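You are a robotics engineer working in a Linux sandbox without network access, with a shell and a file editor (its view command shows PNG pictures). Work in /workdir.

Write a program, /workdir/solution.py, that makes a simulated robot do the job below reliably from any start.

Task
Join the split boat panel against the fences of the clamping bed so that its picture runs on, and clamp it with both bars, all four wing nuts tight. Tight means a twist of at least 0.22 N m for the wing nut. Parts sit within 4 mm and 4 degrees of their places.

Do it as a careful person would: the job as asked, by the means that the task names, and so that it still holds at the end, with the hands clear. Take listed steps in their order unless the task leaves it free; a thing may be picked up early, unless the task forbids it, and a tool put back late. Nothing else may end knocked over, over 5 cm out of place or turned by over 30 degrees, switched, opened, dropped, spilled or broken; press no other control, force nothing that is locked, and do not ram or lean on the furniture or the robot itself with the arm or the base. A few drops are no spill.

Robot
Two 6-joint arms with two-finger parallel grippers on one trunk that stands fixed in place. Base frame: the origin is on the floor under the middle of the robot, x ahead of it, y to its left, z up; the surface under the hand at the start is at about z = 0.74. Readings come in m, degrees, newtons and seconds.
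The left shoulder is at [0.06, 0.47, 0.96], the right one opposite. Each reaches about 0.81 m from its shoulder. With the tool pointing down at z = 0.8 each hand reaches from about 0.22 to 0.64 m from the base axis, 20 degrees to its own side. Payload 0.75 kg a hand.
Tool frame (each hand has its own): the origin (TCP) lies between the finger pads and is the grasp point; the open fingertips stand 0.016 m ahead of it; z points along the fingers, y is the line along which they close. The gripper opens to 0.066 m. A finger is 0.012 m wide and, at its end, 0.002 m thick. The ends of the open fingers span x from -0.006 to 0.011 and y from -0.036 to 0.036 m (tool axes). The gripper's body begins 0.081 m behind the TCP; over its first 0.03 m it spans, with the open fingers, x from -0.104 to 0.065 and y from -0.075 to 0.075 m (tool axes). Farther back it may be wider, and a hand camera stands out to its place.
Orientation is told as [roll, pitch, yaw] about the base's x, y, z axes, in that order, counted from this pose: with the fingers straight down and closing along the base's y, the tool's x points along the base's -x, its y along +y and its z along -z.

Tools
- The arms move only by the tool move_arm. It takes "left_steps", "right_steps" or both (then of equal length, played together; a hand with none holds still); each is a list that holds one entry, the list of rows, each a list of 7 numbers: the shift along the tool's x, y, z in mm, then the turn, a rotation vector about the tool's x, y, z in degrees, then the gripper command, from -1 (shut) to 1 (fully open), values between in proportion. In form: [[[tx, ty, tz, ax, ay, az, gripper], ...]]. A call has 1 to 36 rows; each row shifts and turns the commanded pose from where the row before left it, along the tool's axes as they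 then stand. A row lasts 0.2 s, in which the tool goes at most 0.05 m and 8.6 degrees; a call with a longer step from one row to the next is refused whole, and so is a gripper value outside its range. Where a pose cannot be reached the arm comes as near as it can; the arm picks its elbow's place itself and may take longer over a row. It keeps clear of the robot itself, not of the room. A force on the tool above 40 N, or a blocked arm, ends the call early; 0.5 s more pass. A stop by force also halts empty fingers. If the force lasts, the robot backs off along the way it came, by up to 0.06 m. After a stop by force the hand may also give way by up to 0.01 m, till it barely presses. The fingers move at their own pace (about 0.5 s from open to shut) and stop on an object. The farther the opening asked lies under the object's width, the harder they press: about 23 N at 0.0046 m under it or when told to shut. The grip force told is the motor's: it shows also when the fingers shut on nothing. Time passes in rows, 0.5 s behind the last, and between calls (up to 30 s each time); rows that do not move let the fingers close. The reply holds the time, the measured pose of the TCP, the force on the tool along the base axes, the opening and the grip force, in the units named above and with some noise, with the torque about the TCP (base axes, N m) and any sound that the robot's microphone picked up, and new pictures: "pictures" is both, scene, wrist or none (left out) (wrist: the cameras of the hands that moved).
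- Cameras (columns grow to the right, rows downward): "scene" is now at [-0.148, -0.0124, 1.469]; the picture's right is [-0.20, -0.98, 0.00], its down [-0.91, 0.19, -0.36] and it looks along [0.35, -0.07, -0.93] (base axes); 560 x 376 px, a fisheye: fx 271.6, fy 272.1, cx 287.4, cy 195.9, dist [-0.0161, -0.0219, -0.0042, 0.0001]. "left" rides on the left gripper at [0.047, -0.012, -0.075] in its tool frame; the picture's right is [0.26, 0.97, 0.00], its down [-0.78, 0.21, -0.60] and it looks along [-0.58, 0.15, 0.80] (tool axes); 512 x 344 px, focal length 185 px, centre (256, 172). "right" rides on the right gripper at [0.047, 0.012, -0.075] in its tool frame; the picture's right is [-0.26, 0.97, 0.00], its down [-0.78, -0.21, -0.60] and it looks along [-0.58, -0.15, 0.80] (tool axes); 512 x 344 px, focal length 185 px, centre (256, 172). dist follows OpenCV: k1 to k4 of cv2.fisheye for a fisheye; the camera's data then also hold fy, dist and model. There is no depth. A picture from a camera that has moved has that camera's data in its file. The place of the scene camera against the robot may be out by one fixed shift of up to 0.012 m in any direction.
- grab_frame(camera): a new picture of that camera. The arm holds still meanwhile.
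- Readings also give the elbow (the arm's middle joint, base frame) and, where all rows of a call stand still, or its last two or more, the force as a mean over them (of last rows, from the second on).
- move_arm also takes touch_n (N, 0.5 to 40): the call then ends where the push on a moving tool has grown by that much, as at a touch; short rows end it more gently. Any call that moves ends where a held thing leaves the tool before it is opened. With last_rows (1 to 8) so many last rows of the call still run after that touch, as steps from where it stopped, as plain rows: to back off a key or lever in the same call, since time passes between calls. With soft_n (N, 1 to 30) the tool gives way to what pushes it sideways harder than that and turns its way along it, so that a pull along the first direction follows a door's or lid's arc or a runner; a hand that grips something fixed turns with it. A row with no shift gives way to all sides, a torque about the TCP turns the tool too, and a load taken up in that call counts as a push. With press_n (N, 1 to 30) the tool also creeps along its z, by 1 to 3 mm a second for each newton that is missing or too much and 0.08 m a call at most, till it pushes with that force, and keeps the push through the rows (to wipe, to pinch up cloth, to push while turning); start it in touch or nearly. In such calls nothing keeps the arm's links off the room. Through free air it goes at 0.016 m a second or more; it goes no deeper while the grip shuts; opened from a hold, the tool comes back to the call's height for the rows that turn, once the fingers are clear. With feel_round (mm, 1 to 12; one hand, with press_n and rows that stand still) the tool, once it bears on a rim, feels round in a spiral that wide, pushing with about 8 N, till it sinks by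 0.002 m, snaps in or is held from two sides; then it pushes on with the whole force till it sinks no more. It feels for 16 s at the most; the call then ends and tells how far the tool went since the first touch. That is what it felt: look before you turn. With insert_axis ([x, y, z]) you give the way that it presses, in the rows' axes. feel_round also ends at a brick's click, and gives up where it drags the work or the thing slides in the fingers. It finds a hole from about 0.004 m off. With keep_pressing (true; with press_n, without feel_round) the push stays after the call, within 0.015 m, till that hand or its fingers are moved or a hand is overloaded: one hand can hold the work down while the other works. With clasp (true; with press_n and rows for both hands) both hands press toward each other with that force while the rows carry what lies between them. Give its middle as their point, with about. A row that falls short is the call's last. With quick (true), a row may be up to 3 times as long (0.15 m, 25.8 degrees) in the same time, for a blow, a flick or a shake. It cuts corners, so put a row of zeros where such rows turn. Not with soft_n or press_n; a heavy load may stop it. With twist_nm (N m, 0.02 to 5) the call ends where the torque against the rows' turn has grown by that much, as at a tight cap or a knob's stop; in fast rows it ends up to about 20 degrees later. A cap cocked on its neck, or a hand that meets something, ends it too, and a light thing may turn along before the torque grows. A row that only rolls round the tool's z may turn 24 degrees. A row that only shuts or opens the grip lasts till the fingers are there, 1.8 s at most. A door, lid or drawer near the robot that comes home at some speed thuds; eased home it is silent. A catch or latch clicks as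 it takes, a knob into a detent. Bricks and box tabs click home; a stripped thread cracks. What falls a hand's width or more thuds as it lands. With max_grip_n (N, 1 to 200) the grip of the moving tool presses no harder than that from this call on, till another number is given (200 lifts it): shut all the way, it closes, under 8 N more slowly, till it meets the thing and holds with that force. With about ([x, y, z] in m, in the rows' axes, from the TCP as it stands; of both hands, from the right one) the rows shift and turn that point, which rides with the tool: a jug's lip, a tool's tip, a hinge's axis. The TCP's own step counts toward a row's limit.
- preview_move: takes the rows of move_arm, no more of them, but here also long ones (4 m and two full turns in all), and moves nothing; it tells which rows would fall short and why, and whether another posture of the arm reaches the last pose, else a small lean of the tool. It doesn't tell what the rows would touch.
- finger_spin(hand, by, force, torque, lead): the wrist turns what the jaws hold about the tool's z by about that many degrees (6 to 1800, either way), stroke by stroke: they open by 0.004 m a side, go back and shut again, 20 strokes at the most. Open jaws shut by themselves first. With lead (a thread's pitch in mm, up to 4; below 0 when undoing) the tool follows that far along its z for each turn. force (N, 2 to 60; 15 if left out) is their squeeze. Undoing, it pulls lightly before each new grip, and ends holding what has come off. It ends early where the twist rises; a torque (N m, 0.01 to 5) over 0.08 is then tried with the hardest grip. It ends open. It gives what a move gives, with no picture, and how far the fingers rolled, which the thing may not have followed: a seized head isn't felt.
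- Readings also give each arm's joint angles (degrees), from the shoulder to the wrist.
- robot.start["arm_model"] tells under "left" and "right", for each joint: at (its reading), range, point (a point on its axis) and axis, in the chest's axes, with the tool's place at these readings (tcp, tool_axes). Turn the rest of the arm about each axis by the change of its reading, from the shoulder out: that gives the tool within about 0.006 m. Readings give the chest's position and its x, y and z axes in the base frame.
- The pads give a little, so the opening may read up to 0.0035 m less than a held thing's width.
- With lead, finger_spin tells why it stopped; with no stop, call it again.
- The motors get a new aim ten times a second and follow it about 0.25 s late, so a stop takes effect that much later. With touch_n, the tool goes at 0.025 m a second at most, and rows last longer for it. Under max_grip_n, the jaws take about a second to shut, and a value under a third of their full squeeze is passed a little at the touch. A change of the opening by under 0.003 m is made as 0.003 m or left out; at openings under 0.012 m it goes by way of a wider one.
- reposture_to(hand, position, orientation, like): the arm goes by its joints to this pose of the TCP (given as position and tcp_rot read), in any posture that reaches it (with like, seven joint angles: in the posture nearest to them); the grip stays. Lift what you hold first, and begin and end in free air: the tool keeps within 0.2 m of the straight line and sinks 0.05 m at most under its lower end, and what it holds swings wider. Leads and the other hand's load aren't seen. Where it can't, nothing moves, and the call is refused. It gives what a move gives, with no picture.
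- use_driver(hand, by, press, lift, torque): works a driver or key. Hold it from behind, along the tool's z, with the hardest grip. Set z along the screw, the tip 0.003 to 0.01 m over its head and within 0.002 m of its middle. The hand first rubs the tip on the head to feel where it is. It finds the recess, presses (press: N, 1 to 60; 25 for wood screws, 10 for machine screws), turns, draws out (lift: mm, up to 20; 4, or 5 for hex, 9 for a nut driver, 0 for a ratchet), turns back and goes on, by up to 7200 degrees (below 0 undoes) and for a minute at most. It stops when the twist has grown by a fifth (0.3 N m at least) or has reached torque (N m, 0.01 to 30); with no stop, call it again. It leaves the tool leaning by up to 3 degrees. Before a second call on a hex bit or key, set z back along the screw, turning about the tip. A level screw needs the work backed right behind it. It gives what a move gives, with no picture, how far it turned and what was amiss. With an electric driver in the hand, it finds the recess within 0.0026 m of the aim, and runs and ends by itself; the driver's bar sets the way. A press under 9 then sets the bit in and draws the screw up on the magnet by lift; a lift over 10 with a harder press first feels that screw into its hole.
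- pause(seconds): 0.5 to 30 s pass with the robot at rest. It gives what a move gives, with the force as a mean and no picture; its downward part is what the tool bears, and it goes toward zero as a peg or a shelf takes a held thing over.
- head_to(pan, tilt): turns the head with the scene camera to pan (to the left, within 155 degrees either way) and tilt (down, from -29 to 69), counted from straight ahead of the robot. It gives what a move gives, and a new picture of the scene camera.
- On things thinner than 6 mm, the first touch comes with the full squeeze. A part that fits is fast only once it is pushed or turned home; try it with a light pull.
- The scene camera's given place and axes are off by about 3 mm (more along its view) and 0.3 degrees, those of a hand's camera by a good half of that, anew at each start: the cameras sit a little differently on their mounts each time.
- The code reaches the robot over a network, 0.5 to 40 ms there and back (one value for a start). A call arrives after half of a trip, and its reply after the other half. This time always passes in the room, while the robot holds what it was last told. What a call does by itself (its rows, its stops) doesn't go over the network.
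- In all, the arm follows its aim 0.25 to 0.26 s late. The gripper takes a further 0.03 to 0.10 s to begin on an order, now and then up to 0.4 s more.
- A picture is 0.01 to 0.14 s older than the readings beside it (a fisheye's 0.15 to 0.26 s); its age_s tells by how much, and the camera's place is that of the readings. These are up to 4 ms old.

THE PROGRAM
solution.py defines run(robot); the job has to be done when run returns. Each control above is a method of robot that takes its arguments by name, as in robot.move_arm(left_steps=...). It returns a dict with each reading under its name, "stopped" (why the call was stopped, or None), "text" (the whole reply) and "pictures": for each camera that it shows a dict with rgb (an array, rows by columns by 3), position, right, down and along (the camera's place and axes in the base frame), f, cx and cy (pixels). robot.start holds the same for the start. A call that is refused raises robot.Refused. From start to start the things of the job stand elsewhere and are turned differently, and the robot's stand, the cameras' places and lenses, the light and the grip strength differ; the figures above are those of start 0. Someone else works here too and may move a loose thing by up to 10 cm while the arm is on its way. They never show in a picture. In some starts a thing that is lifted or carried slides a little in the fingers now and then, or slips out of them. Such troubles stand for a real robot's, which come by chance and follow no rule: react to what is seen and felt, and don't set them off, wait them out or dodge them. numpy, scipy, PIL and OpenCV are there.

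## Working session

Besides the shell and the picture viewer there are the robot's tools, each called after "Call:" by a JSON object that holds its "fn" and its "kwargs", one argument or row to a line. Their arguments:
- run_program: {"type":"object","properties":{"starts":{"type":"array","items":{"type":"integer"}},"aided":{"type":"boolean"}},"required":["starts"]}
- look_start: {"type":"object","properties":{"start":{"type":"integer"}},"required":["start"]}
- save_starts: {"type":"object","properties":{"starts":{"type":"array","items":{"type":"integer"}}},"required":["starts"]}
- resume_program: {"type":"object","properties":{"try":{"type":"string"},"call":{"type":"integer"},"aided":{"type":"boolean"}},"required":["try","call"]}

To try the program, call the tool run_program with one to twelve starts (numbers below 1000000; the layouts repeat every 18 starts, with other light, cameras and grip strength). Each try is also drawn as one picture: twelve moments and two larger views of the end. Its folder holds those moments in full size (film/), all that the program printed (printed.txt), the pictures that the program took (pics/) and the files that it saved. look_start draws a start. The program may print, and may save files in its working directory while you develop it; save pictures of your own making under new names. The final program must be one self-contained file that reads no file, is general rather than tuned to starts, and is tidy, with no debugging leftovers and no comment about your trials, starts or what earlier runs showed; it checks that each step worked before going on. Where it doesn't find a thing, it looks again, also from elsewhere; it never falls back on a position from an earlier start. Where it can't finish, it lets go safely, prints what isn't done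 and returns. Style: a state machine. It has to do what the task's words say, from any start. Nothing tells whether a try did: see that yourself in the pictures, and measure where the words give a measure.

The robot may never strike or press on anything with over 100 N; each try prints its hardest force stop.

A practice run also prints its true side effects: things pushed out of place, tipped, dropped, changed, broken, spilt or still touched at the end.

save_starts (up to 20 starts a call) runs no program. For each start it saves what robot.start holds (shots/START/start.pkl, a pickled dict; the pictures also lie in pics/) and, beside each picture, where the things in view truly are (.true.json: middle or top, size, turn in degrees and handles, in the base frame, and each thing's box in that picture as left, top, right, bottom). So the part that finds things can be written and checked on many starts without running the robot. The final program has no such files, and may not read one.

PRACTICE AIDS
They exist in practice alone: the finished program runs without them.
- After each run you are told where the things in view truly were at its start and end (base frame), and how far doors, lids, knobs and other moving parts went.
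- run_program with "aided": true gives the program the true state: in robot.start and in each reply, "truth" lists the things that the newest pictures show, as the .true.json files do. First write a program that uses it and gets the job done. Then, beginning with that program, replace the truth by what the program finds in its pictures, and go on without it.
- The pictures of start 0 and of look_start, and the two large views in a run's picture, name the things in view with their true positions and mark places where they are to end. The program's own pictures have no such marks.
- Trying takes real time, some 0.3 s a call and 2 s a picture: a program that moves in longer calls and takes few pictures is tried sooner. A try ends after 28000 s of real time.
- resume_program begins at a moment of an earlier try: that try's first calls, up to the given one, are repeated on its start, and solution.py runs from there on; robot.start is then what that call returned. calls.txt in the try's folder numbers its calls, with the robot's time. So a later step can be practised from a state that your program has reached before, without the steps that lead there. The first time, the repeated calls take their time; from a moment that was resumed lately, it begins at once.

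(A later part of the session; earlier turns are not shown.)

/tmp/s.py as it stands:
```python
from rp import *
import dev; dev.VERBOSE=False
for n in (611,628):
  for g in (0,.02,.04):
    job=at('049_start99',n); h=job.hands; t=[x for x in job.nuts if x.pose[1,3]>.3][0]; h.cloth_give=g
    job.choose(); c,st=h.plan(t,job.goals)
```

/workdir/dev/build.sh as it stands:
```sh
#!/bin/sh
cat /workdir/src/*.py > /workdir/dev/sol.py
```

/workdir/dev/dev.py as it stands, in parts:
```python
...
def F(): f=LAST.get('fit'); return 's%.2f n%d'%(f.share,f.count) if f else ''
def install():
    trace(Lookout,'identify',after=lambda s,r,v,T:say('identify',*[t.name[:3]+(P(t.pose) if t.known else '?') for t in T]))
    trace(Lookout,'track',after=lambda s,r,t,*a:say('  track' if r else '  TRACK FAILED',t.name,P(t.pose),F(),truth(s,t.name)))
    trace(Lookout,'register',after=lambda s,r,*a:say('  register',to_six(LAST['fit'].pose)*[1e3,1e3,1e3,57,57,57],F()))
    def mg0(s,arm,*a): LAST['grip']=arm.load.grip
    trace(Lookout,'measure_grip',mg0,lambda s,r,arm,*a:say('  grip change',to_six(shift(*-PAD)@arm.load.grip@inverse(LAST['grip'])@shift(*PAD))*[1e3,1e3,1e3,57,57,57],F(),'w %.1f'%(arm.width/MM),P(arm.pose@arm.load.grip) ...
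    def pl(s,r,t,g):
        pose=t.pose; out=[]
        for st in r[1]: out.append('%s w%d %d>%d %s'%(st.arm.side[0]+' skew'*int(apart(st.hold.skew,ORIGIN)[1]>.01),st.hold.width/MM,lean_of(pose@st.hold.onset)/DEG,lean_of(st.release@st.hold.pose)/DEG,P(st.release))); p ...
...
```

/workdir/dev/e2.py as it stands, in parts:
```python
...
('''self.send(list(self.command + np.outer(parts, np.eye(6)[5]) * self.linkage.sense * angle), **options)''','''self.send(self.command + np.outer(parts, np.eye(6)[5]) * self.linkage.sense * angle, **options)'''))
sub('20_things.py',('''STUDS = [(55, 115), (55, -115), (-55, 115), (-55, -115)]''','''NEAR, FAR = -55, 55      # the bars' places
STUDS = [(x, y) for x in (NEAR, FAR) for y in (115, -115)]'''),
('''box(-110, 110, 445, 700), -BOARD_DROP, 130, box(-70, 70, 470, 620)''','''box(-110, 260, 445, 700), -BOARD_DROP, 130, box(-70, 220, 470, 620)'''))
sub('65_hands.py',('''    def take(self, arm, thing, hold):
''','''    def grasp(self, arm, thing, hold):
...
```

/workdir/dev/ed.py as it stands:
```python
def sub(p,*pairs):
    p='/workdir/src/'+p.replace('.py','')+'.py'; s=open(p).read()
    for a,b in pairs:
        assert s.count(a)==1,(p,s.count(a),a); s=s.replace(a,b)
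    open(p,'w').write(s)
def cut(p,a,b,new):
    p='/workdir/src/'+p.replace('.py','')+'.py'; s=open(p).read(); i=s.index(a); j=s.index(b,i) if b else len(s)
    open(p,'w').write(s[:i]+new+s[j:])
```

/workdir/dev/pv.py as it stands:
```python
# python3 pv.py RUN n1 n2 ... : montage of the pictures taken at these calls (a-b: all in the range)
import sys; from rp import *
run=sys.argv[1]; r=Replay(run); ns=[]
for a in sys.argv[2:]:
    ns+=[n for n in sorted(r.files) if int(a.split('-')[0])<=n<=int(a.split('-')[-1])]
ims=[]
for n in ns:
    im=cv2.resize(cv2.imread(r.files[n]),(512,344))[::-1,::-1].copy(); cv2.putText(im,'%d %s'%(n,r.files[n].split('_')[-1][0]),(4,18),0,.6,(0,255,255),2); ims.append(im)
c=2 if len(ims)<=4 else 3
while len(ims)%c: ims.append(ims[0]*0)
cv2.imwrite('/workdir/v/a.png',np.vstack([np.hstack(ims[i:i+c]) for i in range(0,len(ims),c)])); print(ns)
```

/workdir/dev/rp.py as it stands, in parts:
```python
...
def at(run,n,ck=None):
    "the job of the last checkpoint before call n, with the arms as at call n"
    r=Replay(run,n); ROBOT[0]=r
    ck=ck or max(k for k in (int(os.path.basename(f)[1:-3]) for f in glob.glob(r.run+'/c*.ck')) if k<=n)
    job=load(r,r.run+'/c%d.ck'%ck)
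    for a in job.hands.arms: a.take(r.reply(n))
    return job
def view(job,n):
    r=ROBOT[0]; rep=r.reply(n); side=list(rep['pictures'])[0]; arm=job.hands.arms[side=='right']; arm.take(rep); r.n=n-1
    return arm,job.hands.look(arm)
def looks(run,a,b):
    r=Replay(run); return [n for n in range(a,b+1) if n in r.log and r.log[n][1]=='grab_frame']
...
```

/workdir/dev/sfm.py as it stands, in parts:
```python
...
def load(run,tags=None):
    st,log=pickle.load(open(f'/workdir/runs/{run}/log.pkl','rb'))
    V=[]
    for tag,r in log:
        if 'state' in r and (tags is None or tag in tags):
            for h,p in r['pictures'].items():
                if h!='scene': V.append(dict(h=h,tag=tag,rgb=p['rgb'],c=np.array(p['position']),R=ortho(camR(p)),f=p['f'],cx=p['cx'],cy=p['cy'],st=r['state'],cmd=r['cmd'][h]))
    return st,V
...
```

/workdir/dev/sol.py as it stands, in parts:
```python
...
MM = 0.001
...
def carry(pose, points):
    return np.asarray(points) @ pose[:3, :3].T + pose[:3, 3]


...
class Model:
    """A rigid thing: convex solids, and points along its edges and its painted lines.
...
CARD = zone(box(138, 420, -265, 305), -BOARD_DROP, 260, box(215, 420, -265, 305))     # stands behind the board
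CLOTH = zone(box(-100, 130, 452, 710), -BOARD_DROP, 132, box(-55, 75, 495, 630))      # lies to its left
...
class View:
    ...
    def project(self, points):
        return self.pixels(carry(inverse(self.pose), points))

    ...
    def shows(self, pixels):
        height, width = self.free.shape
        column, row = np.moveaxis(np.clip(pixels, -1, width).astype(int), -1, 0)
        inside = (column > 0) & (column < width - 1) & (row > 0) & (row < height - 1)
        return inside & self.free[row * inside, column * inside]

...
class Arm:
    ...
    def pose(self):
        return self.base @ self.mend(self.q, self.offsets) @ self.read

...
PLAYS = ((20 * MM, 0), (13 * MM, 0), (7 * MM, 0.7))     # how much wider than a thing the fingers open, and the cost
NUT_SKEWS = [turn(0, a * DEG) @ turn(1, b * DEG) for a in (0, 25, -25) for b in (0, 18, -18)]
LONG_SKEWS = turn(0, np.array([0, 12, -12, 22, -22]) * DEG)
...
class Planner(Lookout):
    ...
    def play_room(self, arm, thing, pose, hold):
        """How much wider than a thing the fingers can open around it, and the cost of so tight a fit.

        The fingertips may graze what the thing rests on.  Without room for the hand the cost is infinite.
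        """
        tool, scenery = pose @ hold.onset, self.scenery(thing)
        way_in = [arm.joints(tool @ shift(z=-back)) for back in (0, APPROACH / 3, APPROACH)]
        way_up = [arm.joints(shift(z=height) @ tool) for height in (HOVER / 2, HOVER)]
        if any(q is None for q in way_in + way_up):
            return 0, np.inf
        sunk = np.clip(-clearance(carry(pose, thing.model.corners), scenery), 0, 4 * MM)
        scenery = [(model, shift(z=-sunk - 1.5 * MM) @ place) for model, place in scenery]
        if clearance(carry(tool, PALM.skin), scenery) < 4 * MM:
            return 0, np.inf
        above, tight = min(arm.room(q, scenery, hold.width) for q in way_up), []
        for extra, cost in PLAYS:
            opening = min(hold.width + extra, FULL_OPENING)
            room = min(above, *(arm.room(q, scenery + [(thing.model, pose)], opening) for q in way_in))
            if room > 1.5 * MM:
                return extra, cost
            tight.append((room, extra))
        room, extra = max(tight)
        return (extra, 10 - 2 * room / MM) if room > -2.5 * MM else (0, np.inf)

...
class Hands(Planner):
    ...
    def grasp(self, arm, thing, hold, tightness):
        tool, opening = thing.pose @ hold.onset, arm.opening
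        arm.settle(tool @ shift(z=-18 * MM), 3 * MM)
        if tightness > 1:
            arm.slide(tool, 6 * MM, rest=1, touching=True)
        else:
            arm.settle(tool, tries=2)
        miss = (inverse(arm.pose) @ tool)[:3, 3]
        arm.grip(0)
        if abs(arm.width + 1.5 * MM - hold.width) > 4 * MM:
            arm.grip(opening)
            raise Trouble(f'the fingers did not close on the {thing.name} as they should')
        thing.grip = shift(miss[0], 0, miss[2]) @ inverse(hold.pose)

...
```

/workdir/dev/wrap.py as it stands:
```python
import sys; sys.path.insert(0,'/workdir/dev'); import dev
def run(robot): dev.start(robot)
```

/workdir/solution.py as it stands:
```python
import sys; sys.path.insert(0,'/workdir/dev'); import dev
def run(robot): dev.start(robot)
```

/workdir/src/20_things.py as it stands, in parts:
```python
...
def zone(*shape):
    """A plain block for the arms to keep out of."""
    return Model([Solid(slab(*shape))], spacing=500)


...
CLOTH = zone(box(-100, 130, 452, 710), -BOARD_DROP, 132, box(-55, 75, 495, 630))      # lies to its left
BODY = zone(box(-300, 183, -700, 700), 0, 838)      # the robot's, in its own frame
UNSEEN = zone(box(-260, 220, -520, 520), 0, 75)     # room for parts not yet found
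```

```bash
cd /workdir; cat src/32_search.py src/34_find.py
```

```text
class Chart:
    """A level plane as pictures show it from above, in cells laid out along a frame's x and y."""

    def __init__(self, views, plane, reach, cell):
        self.plane, self.cell = plane, cell
        self.spots = np.stack(np.meshgrid(*(np.arange(-r, r, cell) for r in reach), [0], indexing='ij'), -1)[:, :, 0]
        self.points = carry(plane, self.spots)
        self.tones = np.zeros(self.points.shape, np.float32)
        self.best = np.zeros(self.points.shape[:2])
        for view in views:
            sight = self.points - view.pose[:3, 3]
            pixels = view.project(self.points)
            worth = -sight[..., 2] / np.sum(sight ** 2, -1) * view.shows(pixels) * (sight @ view.pose[:3, 2] > 0.02)
            better = worth > self.best
            self.best[better] = worth[better]
            self.tones[better] = view.tones(pixels)[better]

    def unlike(self, tones):
        """How little each cell looks like a colour, from 0 to 1."""
        doubt = TONE_DOUBT + np.linalg.norm(tones[..., 1:], axis=-1, keepdims=True) * np.array([0, 0.12, 0.15])
        distance = np.sum(((self.tones - tones) / doubt) ** 2, -1)
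        return (distance / (distance + 4)).astype(np.float32)

    def correlate(self, placed, reach, yaws):
        """Where the fine detail is most like that around the origin of placed models: (score, pose)."""
        def detail(tones):
            mixed = np.float32(tones * (1, 4, 2))
            return mixed - cv2.GaussianBlur(mixed, (0, 0), 6)

        spots, seen = Chart([], ORIGIN, reach, self.cell).spots, detail(self.tones)
        drawings = [cv2.GaussianBlur(from_above(placed, carry(turn(2, -yaw), spots))[1], (0, 0), 0.8) for yaw in yaws]
        scores = np.array([cv2.matchTemplate(seen, detail(tone(drawn)), cv2.TM_CCOEFF_NORMED) for drawn in drawings])
        k, i, j = np.unravel_index(scores.argmax(), scores.shape)
        return scores.max(), self.plane @ level(*(self.spots[i, j] - spots[0, 0]), yaws[k])

    def match(self, model, stance, ground, yaws, count):
        """The best places of a model against the costs of what else may lie there: (score, pose)."""
        half = int(np.linalg.norm(carry(stance, model.corners)[:, :2], axis=1).max() / self.cell) + 1
        steps = np.arange(-half, half + 1) * self.cell
        below = np.stack(np.meshgrid(steps, steps, [-9.0], indexing='ij'), -1).reshape(-1, 3)
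        _, colours, which = cast([(model, stance)], 9 * Z, unit(below))
        kinds, kind = np.unique(colours.round(), axis=0, return_inverse=True)
        kind = np.where(which < 0, -1, kind.ravel()).reshape(len(steps), -1)
        area = np.sum(kind >= 0)
        layers = [((kind == k).astype(np.float32) / area, np.where(self.best > 0, ground - self.unlike(tone(colour)), -0.4))
                  for k, colour in enumerate(kinds) if np.sum(kind == k) > 0.02 * area]
        scores = []
        for yaw in yaws:
            turning = cv2.getRotationMatrix2D((half, half), yaw / DEG, 1)
            scores.append(sum(cv2.filter2D(gain, -1, cv2.warpAffine(shape, turning, shape.shape))
                              for shape, gain in layers))
        scores, found = np.array(scores), []
        for _ in range(count):
            k, i, j = np.unravel_index(scores.argmax(), scores.shape)
            found.append((scores[k, i, j], self.plane @ level(*self.spots[i, j], yaws[k])))
            near = np.linalg.norm(self.spots - self.spots[i, j], axis=-1) < 0.45 * half * self.cell
            scores[np.abs(wrap(yaws - yaws[k]))[:, None, None] < np.where(near, 40 * DEG, 0)] = -1
        return found


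SEARCHED = (0.33, 0.6)      # how far from the bed's middle things are looked for
SCATTER = np.r_[np.eye(3), -np.eye(3)] * 12 * MM
NUT_OFFSETS = every(range(-15, 16, 3), range(-15, 16, 3), (-6, -3, 0, 3, 6)).T * MM     # from the centre of a blob of brass


def brassiness(tones):
    """How much tones look like brass, from 0 to 1."""
    bright, red, yellow = np.moveaxis(tones, -1, 0)
    glare = np.maximum(bright - 4.9, 0)
    return np.clip((yellow + 0.1 * glare - 0.08) / 0.12, 0, 1) * np.clip((red + 0.5 * glare + 0.02) / 0.06, 0, 1)


def brass_before(tones, behind):
    """The brassiness in front of other colours.  On the panel's yellow sky only what is yellower counts."""
    ground = tone(behind)
    return brassiness(tones - ground * (0, 0, 0.9) * (brassiness(ground) > 0.3)[..., None])


class Patch:
    """A small window of a picture, square to the line of sight to a point: where it shows brass or glare."""
    CELL, HALF = 2 * MM, 20

    def __init__(self, view, point, others):
        self.eye = view.pose[:3, 3]
        sight = unit(point - self.eye)
        across = unit(np.cross(sight, view.pose[:3, 1]))
        self.axes = np.array([across, np.cross(sight, across)])
        self.grid = np.stack(np.meshgrid(*[np.arange(-self.HALF, self.HALF + 1)] * 2, indexing='ij'), -1)
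        points = point + self.grid @ self.axes * self.CELL
        pixels = view.project(points)
        depth, behind, which = cast(others, self.eye, unit(points - self.eye).reshape(-1, 3))
        hidden = depth < np.linalg.norm(point - self.eye) - 25 * MM
        hidden |= np.isin(which, [k for k, (model, _) in enumerate(others) if model is NUT])
        self.shown = view.shows(pixels) & ~hidden.reshape(pixels.shape[:2])
        tones, behind = view.tones(pixels), behind.reshape(points.shape)
        glare = (tones[..., 0] - np.maximum(tone(behind)[..., 0], 4.72) - 0.38) / 0.1
        self.brass = np.maximum(brass_before(tones, behind), glare.clip(0, 1)) * self.shown
        self.point = point

    def blob(self):
        """Keep the blob nearest the middle; the point of the window at its centre."""
        count, labels = cv2.connectedComponents(cv2.dilate(np.uint8(self.brass > 0.5), np.ones((2, 2), np.uint8)))
        nearness = np.bincount(labels.ravel(), (self.brass * np.exp(-np.sum(self.grid ** 2, -1) / 100)).ravel())
        self.brass = self.brass * (labels == 1 + nearness[1:].argmax()) if count > 1 else self.brass
        return self.point + np.tensordot(self.brass, self.grid) / (self.brass.sum() + 1e-6) @ self.axes * self.CELL

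    def cells(self, offsets):
        return np.round(offsets @ np.float32(self.axes.T / self.CELL)).astype(np.int16)

    def overlap(self, clouds, offsets):
        """For each cloud of points at each offset from the middle: its outline's intersection over union with the brass."""
        cells = np.clip(self.cells(clouds), -self.HALF, self.HALF) + self.HALF
        drawn = np.zeros((len(clouds), *self.shown.shape), np.float32)
        drawn[np.arange(len(clouds))[:, None], cells[..., 0], cells[..., 1]] = 1
        both, area = (np.tensordot(drawn, np.stack([np.roll(layer, -step, (0, 1)) for step in self.cells(offsets)], -1))
                      for layer in np.float32([self.brass, self.shown]))
        return both / (area + self.brass.sum() - both + 1e-3)


@functools.cache
def nut_attitudes():
    """Attitudes of a nut about its middle, spread evenly, and a cloud of points inside it in each."""
    grid = np.stack(np.meshgrid(*(np.arange(a, b, 1.4 * MM) for a, b in zip(NUT.low, NUT.high))), -1).reshape(-1, 3)
    gaps = NUT.gap(grid)
    cloud = grid[(gaps < -0.6 * MM) & (gaps > -2 * MM)] - NUT_MIDDLE
    poses = [turn(2, yaw) @ turn(0, tilt * DEG) @ turn(2, spin * DEG)
             for tilt in range(0, 181, 18) for spin in range(0, 180, 18)
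             for yaw in np.linspace(0, 2 * np.pi, 1 + int(20 * np.sin(tilt * DEG)), endpoint=False)]
    return np.array(poses), np.array([carry(pose, cloud) for pose in poses], np.float32)


def facing_views(views, points, most=3):
    """The nearest pictures that show most of these points, newest first among equals."""
    def shown(view):
        ahead = (points - view.pose[:3, 3]) @ view.pose[:3, 2] > 0.02
        return np.mean(view.shows(view.project(points)) & ahead)

    worth = [shown(view) ** 3 / np.linalg.norm(view.pose[:3, 3] - points.mean(0)) for view in views]
    return [views[k] for k in np.argsort(worth)[::-1][:most] if worth[k] > 0.4]


def from_above(placed, points):
    """The height and the colour of what lies topmost at each point; the table where nothing does."""
    depth, colours, _ = cast(placed, 50 * Z, unit(points.reshape(-1, 3) - 50 * Z))
    heights = 50 + unit(points.reshape(-1, 3) - 50 * Z)[:, 2] * depth
    return np.maximum(heights, -BOARD_DROP * MM).reshape(points.shape[:-1]), colours.reshape(points.shape)


def unrest(model, pose, others):
    """How far a thing at that pose would float in the air or stick in the others."""
    points = np.r_[model.skin, model.skin * 0.2 + (model.low + model.high) * 0.4]
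    return abs(clearance(carry(pose, points), [*others, (TABLE, ORIGIN)]))


def nut_spots(views, others):
    """Points at which the pictures show a blob of brass, the most likely first."""
    spots = []
    for view in views:
        chart, eye = Chart([view], shift(z=6 * MM), SEARCHED, 2.5 * MM), view.pose[:3, 3]
        brass = np.float32(brassiness(chart.tones) * (chart.best > 0))
        brass[brass > 0] = brass_before(chart.tones[brass > 0], cast(others, eye, unit(chart.points[brass > 0] - eye))[1])
        score = cv2.GaussianBlur(brass, (0, 0), 3.5) - cv2.blur(brass, (31, 31))
        peaks = (score == cv2.dilate(score, np.ones((13, 13), np.uint8))) & (score > 0.15)
        for point, worth in zip(chart.points[peaks], score[peaks] * chart.best[peaks]):
            depth = min(np.linalg.norm(point - eye), cast(others, eye, unit(point - eye)[None])[0][0] - 6 * MM)
            if SURROUNDS.gap(point + 20 * MM * Z) > -10 * MM:
                spots.append((worth, eye + unit(point - eye) * depth))
    found = []
    for _, point in sorted(spots, key=lambda spot: -spot[0]):
        if all(np.linalg.norm(point - other) > 25 * MM for other in found):
            found.append(point)
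    return found


def fit_nut(views, point, others):
    """Fits of a nut that lies near a point, whatever its attitude."""
    views = facing_views(views, point + SCATTER)
    if not views:
        return []
    for _ in range(2):
        patches = [Patch(view, point, others) for view in views]
        matrix = np.diag([0.01, 0.01, 0.05])
        target = matrix @ np.r_[point[:2], from_above(others, point)[0] + 10 * MM]
        for patch in patches:
            middle = patch.blob()
            across = patch.axes.T @ patch.axes * min(1, patch.brass.sum() / 60)
            matrix, target = matrix + across, target + across @ middle
        point = np.linalg.solve(matrix, target)
    attitudes, clouds = nut_attitudes()
    middles = point + NUT_OFFSETS
    scores = np.mean([patch.overlap(clouds, middles - patch.point) for patch in patches], 0)
    fits = []
    while len(fits) < (4 if any(fit.worth > 1.3 for fit in fits) else 12) and scores.max() > 0.25:
        k, m = np.unravel_index(scores.argmax(), scores.shape)
        x, y, z = np.sum(attitudes[:, :3, :3] * attitudes[k, :3, :3], 1).T
        scores[np.ix_(np.abs(x + y) + z > 2.7, np.linalg.norm(middles - middles[m], axis=1) < 8 * MM)] = 0
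        fit = fit_pose(views, NUT, shift(*middles[m]) @ attitudes[k] @ shift(*-NUT_MIDDLE),
                       belief(4, 14), others, (1.4, 1, 1))
        middle, cloud = carry(fit.pose, [NUT_MIDDLE]), clouds[:1] @ fit.pose[:3, :3].T
        likeness = np.mean([patch.overlap(cloud, middle - patch.point) for patch in patches])
        fit.worth = fit.share + likeness - unrest(NUT, fit.pose, others) / (30 * MM)
        fits.append(fit)
    return fits


def rested(model, place, stance, others):
    """The poses in which a long thing would come to rest if it were let down at a level place."""
    corners = carry(stance, model.corners)
    spots = np.c_[every(*np.linspace(corners.min(0), corners.max(0), 9).T[:2]).T, np.zeros(81)]
    heights = from_above(others, carry(place, spots))[0]
    planes = [linprog((0, middle, 1), -(spots + Z), -heights, bounds=(None, None)).x for middle in (-6 * MM, 6 * MM)]
    return [place @ shift(z=height - place[2, 3]) @ turn(1, -np.arctan(along)) @ turn(0, np.arctan(across))
            @ shift(z=-corners[:, 2].min()) @ stance for along, across, height in np.unique(np.round(planes, 3), axis=0)]


def fit_near(views, model, guess, prior, others):
    """A long thing's fit to those pictures that show its guessed pose best; None if none does."""
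    if near := facing_views(views, carry(guess, model.skin[::20]), 4):
        fit = fit_pose(near, model, guess, prior, others, (3, 2, 1, 1))
        return replace(fit, worth=(fit.share + fit.ends) / 2)
    return None


def fit_long(views, model, others):
    """Fits of a piece or a bar where it may lie.  A bar may also lie on its side, or be on a pair of studs."""
    chart = Chart(views, shift(z=17 * MM), SEARCHED, 3 * MM)
    colours = BOARD_GREY, TABLE_WOOD, TABLE_GREEN, from_above(others, chart.points)[1]
    ground = np.min([chart.unlike(tone(np.float32(colour))) for colour in colours], 0).clip(0, 0.8)
    ground[SURROUNDS.gap(chart.points) < -20 * MM] = 0
    yaws = np.arange(0, 180 if model is BAR else 360, 6) * DEG
    fits = []
    for stance in turn(0, [0, np.pi / 2] if model is BAR else [0]):
        for likeness, place in chart.match(model, stance, ground, yaws, 5):
            for guess in rested(model, place, stance, others) if likeness > -0.18 else ():
                if fit := fit_near(views, model, guess, belief(8, (8, 3, 5)), others):
                    fits.append(replace(fit, worth=fit.worth + likeness - unrest(model, fit.pose, others) / (30 * MM)))
    for seat in BAR_SEATS.values() if model is BAR else ():
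        if (fit := fit_near(views, BAR, seat, belief(2, 1), others)) and fit.share > 0.6:
            fits.append(fit)
    return fits
```

```bash
cd /workdir/dev; cat > /tmp/e.py <<'E'
from ed import *
sub('20_things',('''BODY = zone(''','''SURROUNDS = Model(CARD.solids + CLOTH.solids, spacing=500)
BODY = zone('''))
E
python3 - < /tmp/e.py; sh build.sh; python3 - < /tmp/s.py | cut -c1-230; cp wrap.py ../solution.py; sed -i 's/^install()$/install(); Cell.cloth_give=0/' dev.py
```

```text
 611  1061 plan wing nut (239.6,427.6,-3.0|-179.1/88.9) 33.6 l skew w11 46>40 (-80.0,330.0,9.3|30.0/90.0) ; l w42 40>25 (0.0,260.0,3.8|150.0/24.0) ; l w18 19>19 (55.0,115.0,69.0|165.0/0.0)
 611  1061 plan wing nut (239.6,427.6,-3.0|-179.1/88.9) 32.0 l skew w11 30>29 (0.0,330.0,9.3|0.0/90.0) ; l w42 30>35 (0.0,330.0,3.8|180.0/24.0) ; l w18 19>19 (55.0,115.0,69.0|165.0/0.0)
 611  1061 plan wing nut (239.6,427.6,-3.0|-179.1/88.9) 18.6 l w11 30>29 (-80.0,330.0,9.3|0.0/90.0) ; l w42 40>25 (0.0,260.0,3.8|150.0/24.0) ; l w18 19>19 (55.0,115.0,69.0|165.0/0.0)
 628  1104 plan wing nut (271.3,431.2,-4.1|167.8/89.3) inf 
 628  1104 plan wing nut (271.3,431.2,-4.1|167.8/89.3) 33.6 l skew w11 46>40 (-80.0,330.0,9.3|0.0/90.0) ; l w42 40>25 (0.0,260.0,3.8|150.0/24.0) ; l w18 19>19 (55.0,115.0,69.0|165.0/0.0)
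 628  1104 plan wing nut (271.3,431.2,-4.1|167.8/89.3) 33.2 l skew w11 39>40 (-80.0,330.0,9.3|0.0/90.0) ; l w42 40>25 (0.0,260.0,3.8|150.0/24.0) ; l w18 19>19 (55.0,115.0,69.0|165.0/0.0)
```

```bash
cd /workdir/dev; cat > /tmp/s.py <<'E'
import pickle,glob,numpy as np
np.set_printoptions(suppress=True,precision=0,linewidth=200)
for d in sorted(glob.glob('/workdir/runs/04[89]_*')):
    log=pickle.load(open(d+'/log.pkl','rb'))[1]; bed=sh=None
    for x in log[:70]:
        for t in x[3].get('truth') or []:
            if t['name']=='clamping bed': bed=t
            if 'shirt' in t['name']: sh=t
    if bed and sh:
        b=np.r_[bed['centre'][:2],.752]; c=(np.array(sh['centre'])-b)*1e3; s=np.array(sh['size'])*1e3
        print(d[-8:],int(d.split('start')[1])%18,c,s,sh.get('yaw'),[k for k in sh if k not in('name','centre','size','yaw')] if '96' in d else '')
E
python3 - < /tmp/s.py; ls ../runs/049_start99/pics | head -8
```

```text
000_left.json
000_left.png
000_right.json
000_right.png
000_scene.json
000_scene.png
004_scene.json
004_scene.pngTraceback (most recent call last):
  File "<stdin>", line 10, in <module>
KeyError: 'size'
```

```bash
cd /workdir/dev; cat > /tmp/s.py <<'E'
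import pickle,glob,numpy as np
np.set_printoptions(suppress=True,precision=0,linewidth=200)
for d in sorted(glob.glob('/workdir/runs/04[89]_*'))[:14]:
    log=pickle.load(open(d+'/log.pkl','rb'))[1]; bed=sh=None
    for x in log[:70]:
        for t in x[3].get('truth') or []:
            if t['name']=='clamping bed': bed=t
            if 'shirt' in t['name']: sh=t
    if bed and sh:
        b=np.r_[bed['centre'][:2],.752]; c=(np.array(sh['centre'])-b)*1e3
        k=[k for k in sh if 'corner' in k][0]
        print(d[-8:],int(d.split('start')[1])%18,c,((np.array(sh[k])-b)*1e3)[:,:2].ravel())
E
python3 - < /tmp/s.py; python3 pv.py 049_start99 50-55
```

```text
start100 10 [  9. 548.  32.] [-76. 648. -54. 472.  99. 477.  74. 695.]
start101 11 [  9. 548.  32.] [-76. 648. -54. 472.  99. 477.  73. 695.]
[50, 52, 54]Traceback (most recent call last):
  File "<stdin>", line 11, in <module>
IndexError: list index out of range
```

View /workdir/v/a.png

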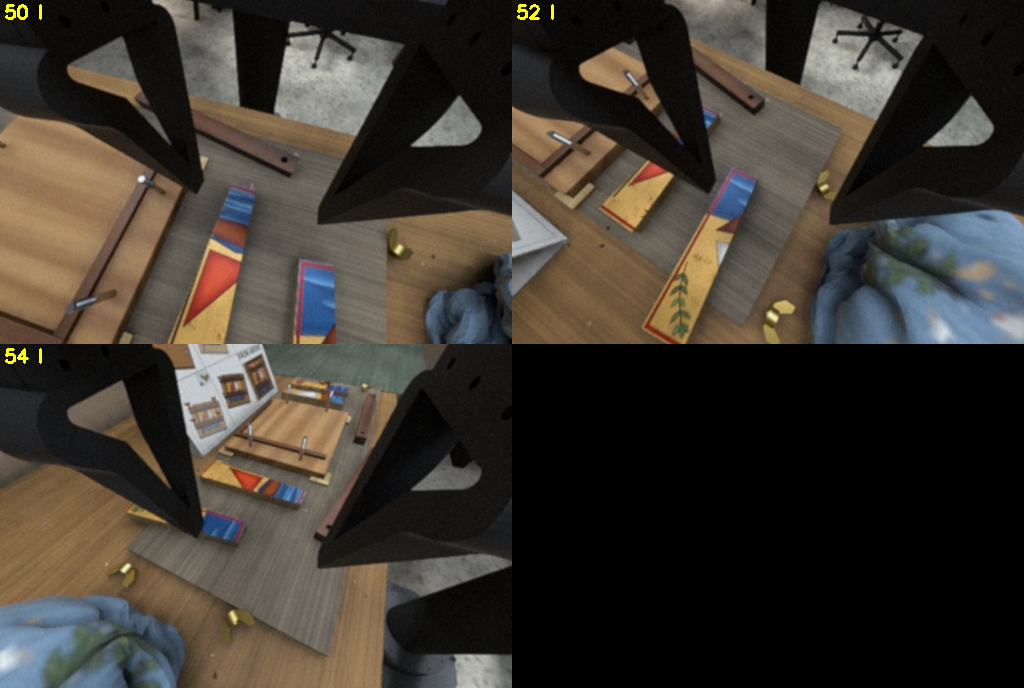

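```bash
cd /workdir/dev; cat > /tmp/s.py <<'E'
from rp import *
import dev; dev.VERBOSE=False
xs,ys,zs=np.arange(-120,161,20),np.arange(430,600,10),np.arange(-10,150,4)
G=np.stack(np.meshgrid(xs,ys,zs,indexing='ij'),-1)*MM; out=np.zeros(G.shape[:3]); nv=0
for run,a,b in(('049_start99',44,56),('049_start99',607,668),('049_start117',44,56),('049_start108',44,56),('049_start112',44,56),('049_start120',44,56),('049_start125',44,56)):
    for n in looks(run,a,b):
        job=at(run,n,ck=None if n>70 else min(int(os.path.basename(f)[1:-3]) for f in glob.glob('/workdir/runs/%s/c*.ck'%run)))
        arm,v=view(job,n); rgb=cv2.GaussianBlur(v.rgb,(0,0),1).astype(int)
        wood=(rgb[...,0]>rgb[...,2]*1.15)
        blue=np.uint8(rgb[...,2]>rgb[...,0]*1.2+4); c,lab,st,_=cv2.connectedComponentsWithStats(blue)
        for k in range(1,c):
            if st[k,4]>1500: cv2.fillConvexPoly(blue,cv2.convexHull(np.argwhere(lab==k)[:,::-1].astype(np.int32)),2)
        wood&=blue<2
        W=carry(job.hands.table,G); px=v.project(W); ok=v.shows(px)&((W-v.pose[:3,3])@v.pose[:3,2]>.02); p=np.clip(px,0,(511,343)).astype(int)
        out+=ok&wood[p[...,1],p[...,0]]; nv+=1
inside=out<2; top=np.where(inside.any(2),zs[inside.shape[2]-1-inside[...,::-1].argmax(2)],-12)
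print(nv); print('    ',ys)
for x,r in zip(xs,top): print('%4d'%x,r)
E
python3 - < /tmp/s.py
```

```text
54
     [430 440 450 460 470 480 490 500 510 520 530 540 550 560 570 580 590]
-120 [-12 -12 -12 -12 -12 -12 -12 -12 -12 -12 -12 -12 -12 -12 -12 -12 118]
-100 [-12 -12 -12 -12 134 138 130 122 122 110 -12  86  26  26  26  22 146]
 -80 [-12 -12 146 146 142 142 142 142 122 146 134 102 106  94  82  70  58]
 -60 [-12 -12 138 142 146 146 138 138 146 122 118 138 110 106 106 102  94]
 -40 [-12 -12 -12 -12  90 138 142 138 134 130 126 122 122 118 118 114 110]
 -20 [-12 -12 -12 114 146 146 146 146 142 142 138 138 134 130 126 122 118]
   0 [-12 -12  54 146 146 146 146 146 146 142 142 134 130 130 126 122 114]
  20 [-12 -12  90 122 138 142 142 142 138 134 130 126 122 122 118 146 146]
  40 [-12 -12 -12  78 110 126 126 122 126 122 146 146 146 146 146 146 146]
  60 [-12 -12 -12  46  82 102 110 114 114 114 110 146 146 146 146 146 146]
  80 [-12 -12 -12 -12  34  74  90  98  98  98  98 146 102 138 142 146 146]
 100 [-12 -12 -12 -12 -12 -12  34  42  42  42  82  82  82  78 118 118 122]
 120 [-12 -12 -12 -12 -12 -12 -12 -12 -12 -12 -12 -12 -12 -12  62 110 114]
 140 [-12 -12 -12 -12 -12 -12 -12 -12 -12 -12 -12 -12 -12 -12 -12 -12 102]
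 160 [-12 -12 -12 -12 -12 -12 -12 -12 -12 -12 -12 -12 -12 -12 -12 -12 -12]
```

```bash
cd /workdir/dev; cat > /tmp/e.py <<'E'
from ed import *
sub('60_plan',('(extra, 10 - 2 * room / MM)','(extra, WEDGING - 2 * room / MM)'),
('NUT_SKEWS = [','WEDGING = 10             # the cost of a fit so tight that the fingers touch what lies around\nNUT_SKEWS = ['))
sub('65_hands',('if tightness > 1:','if tightness > WEDGING:'))
E
python3 - < /tmp/e.py; sh build.sh; cat ../solution.py; python3 -c "import sol"; df -h /workdir | tail -1
```

```text
import sys; sys.path.insert(0,'/workdir/dev'); import dev
def run(robot): dev.start(robot)
/dev/vda        252G  4.5G   77G   6% /
```

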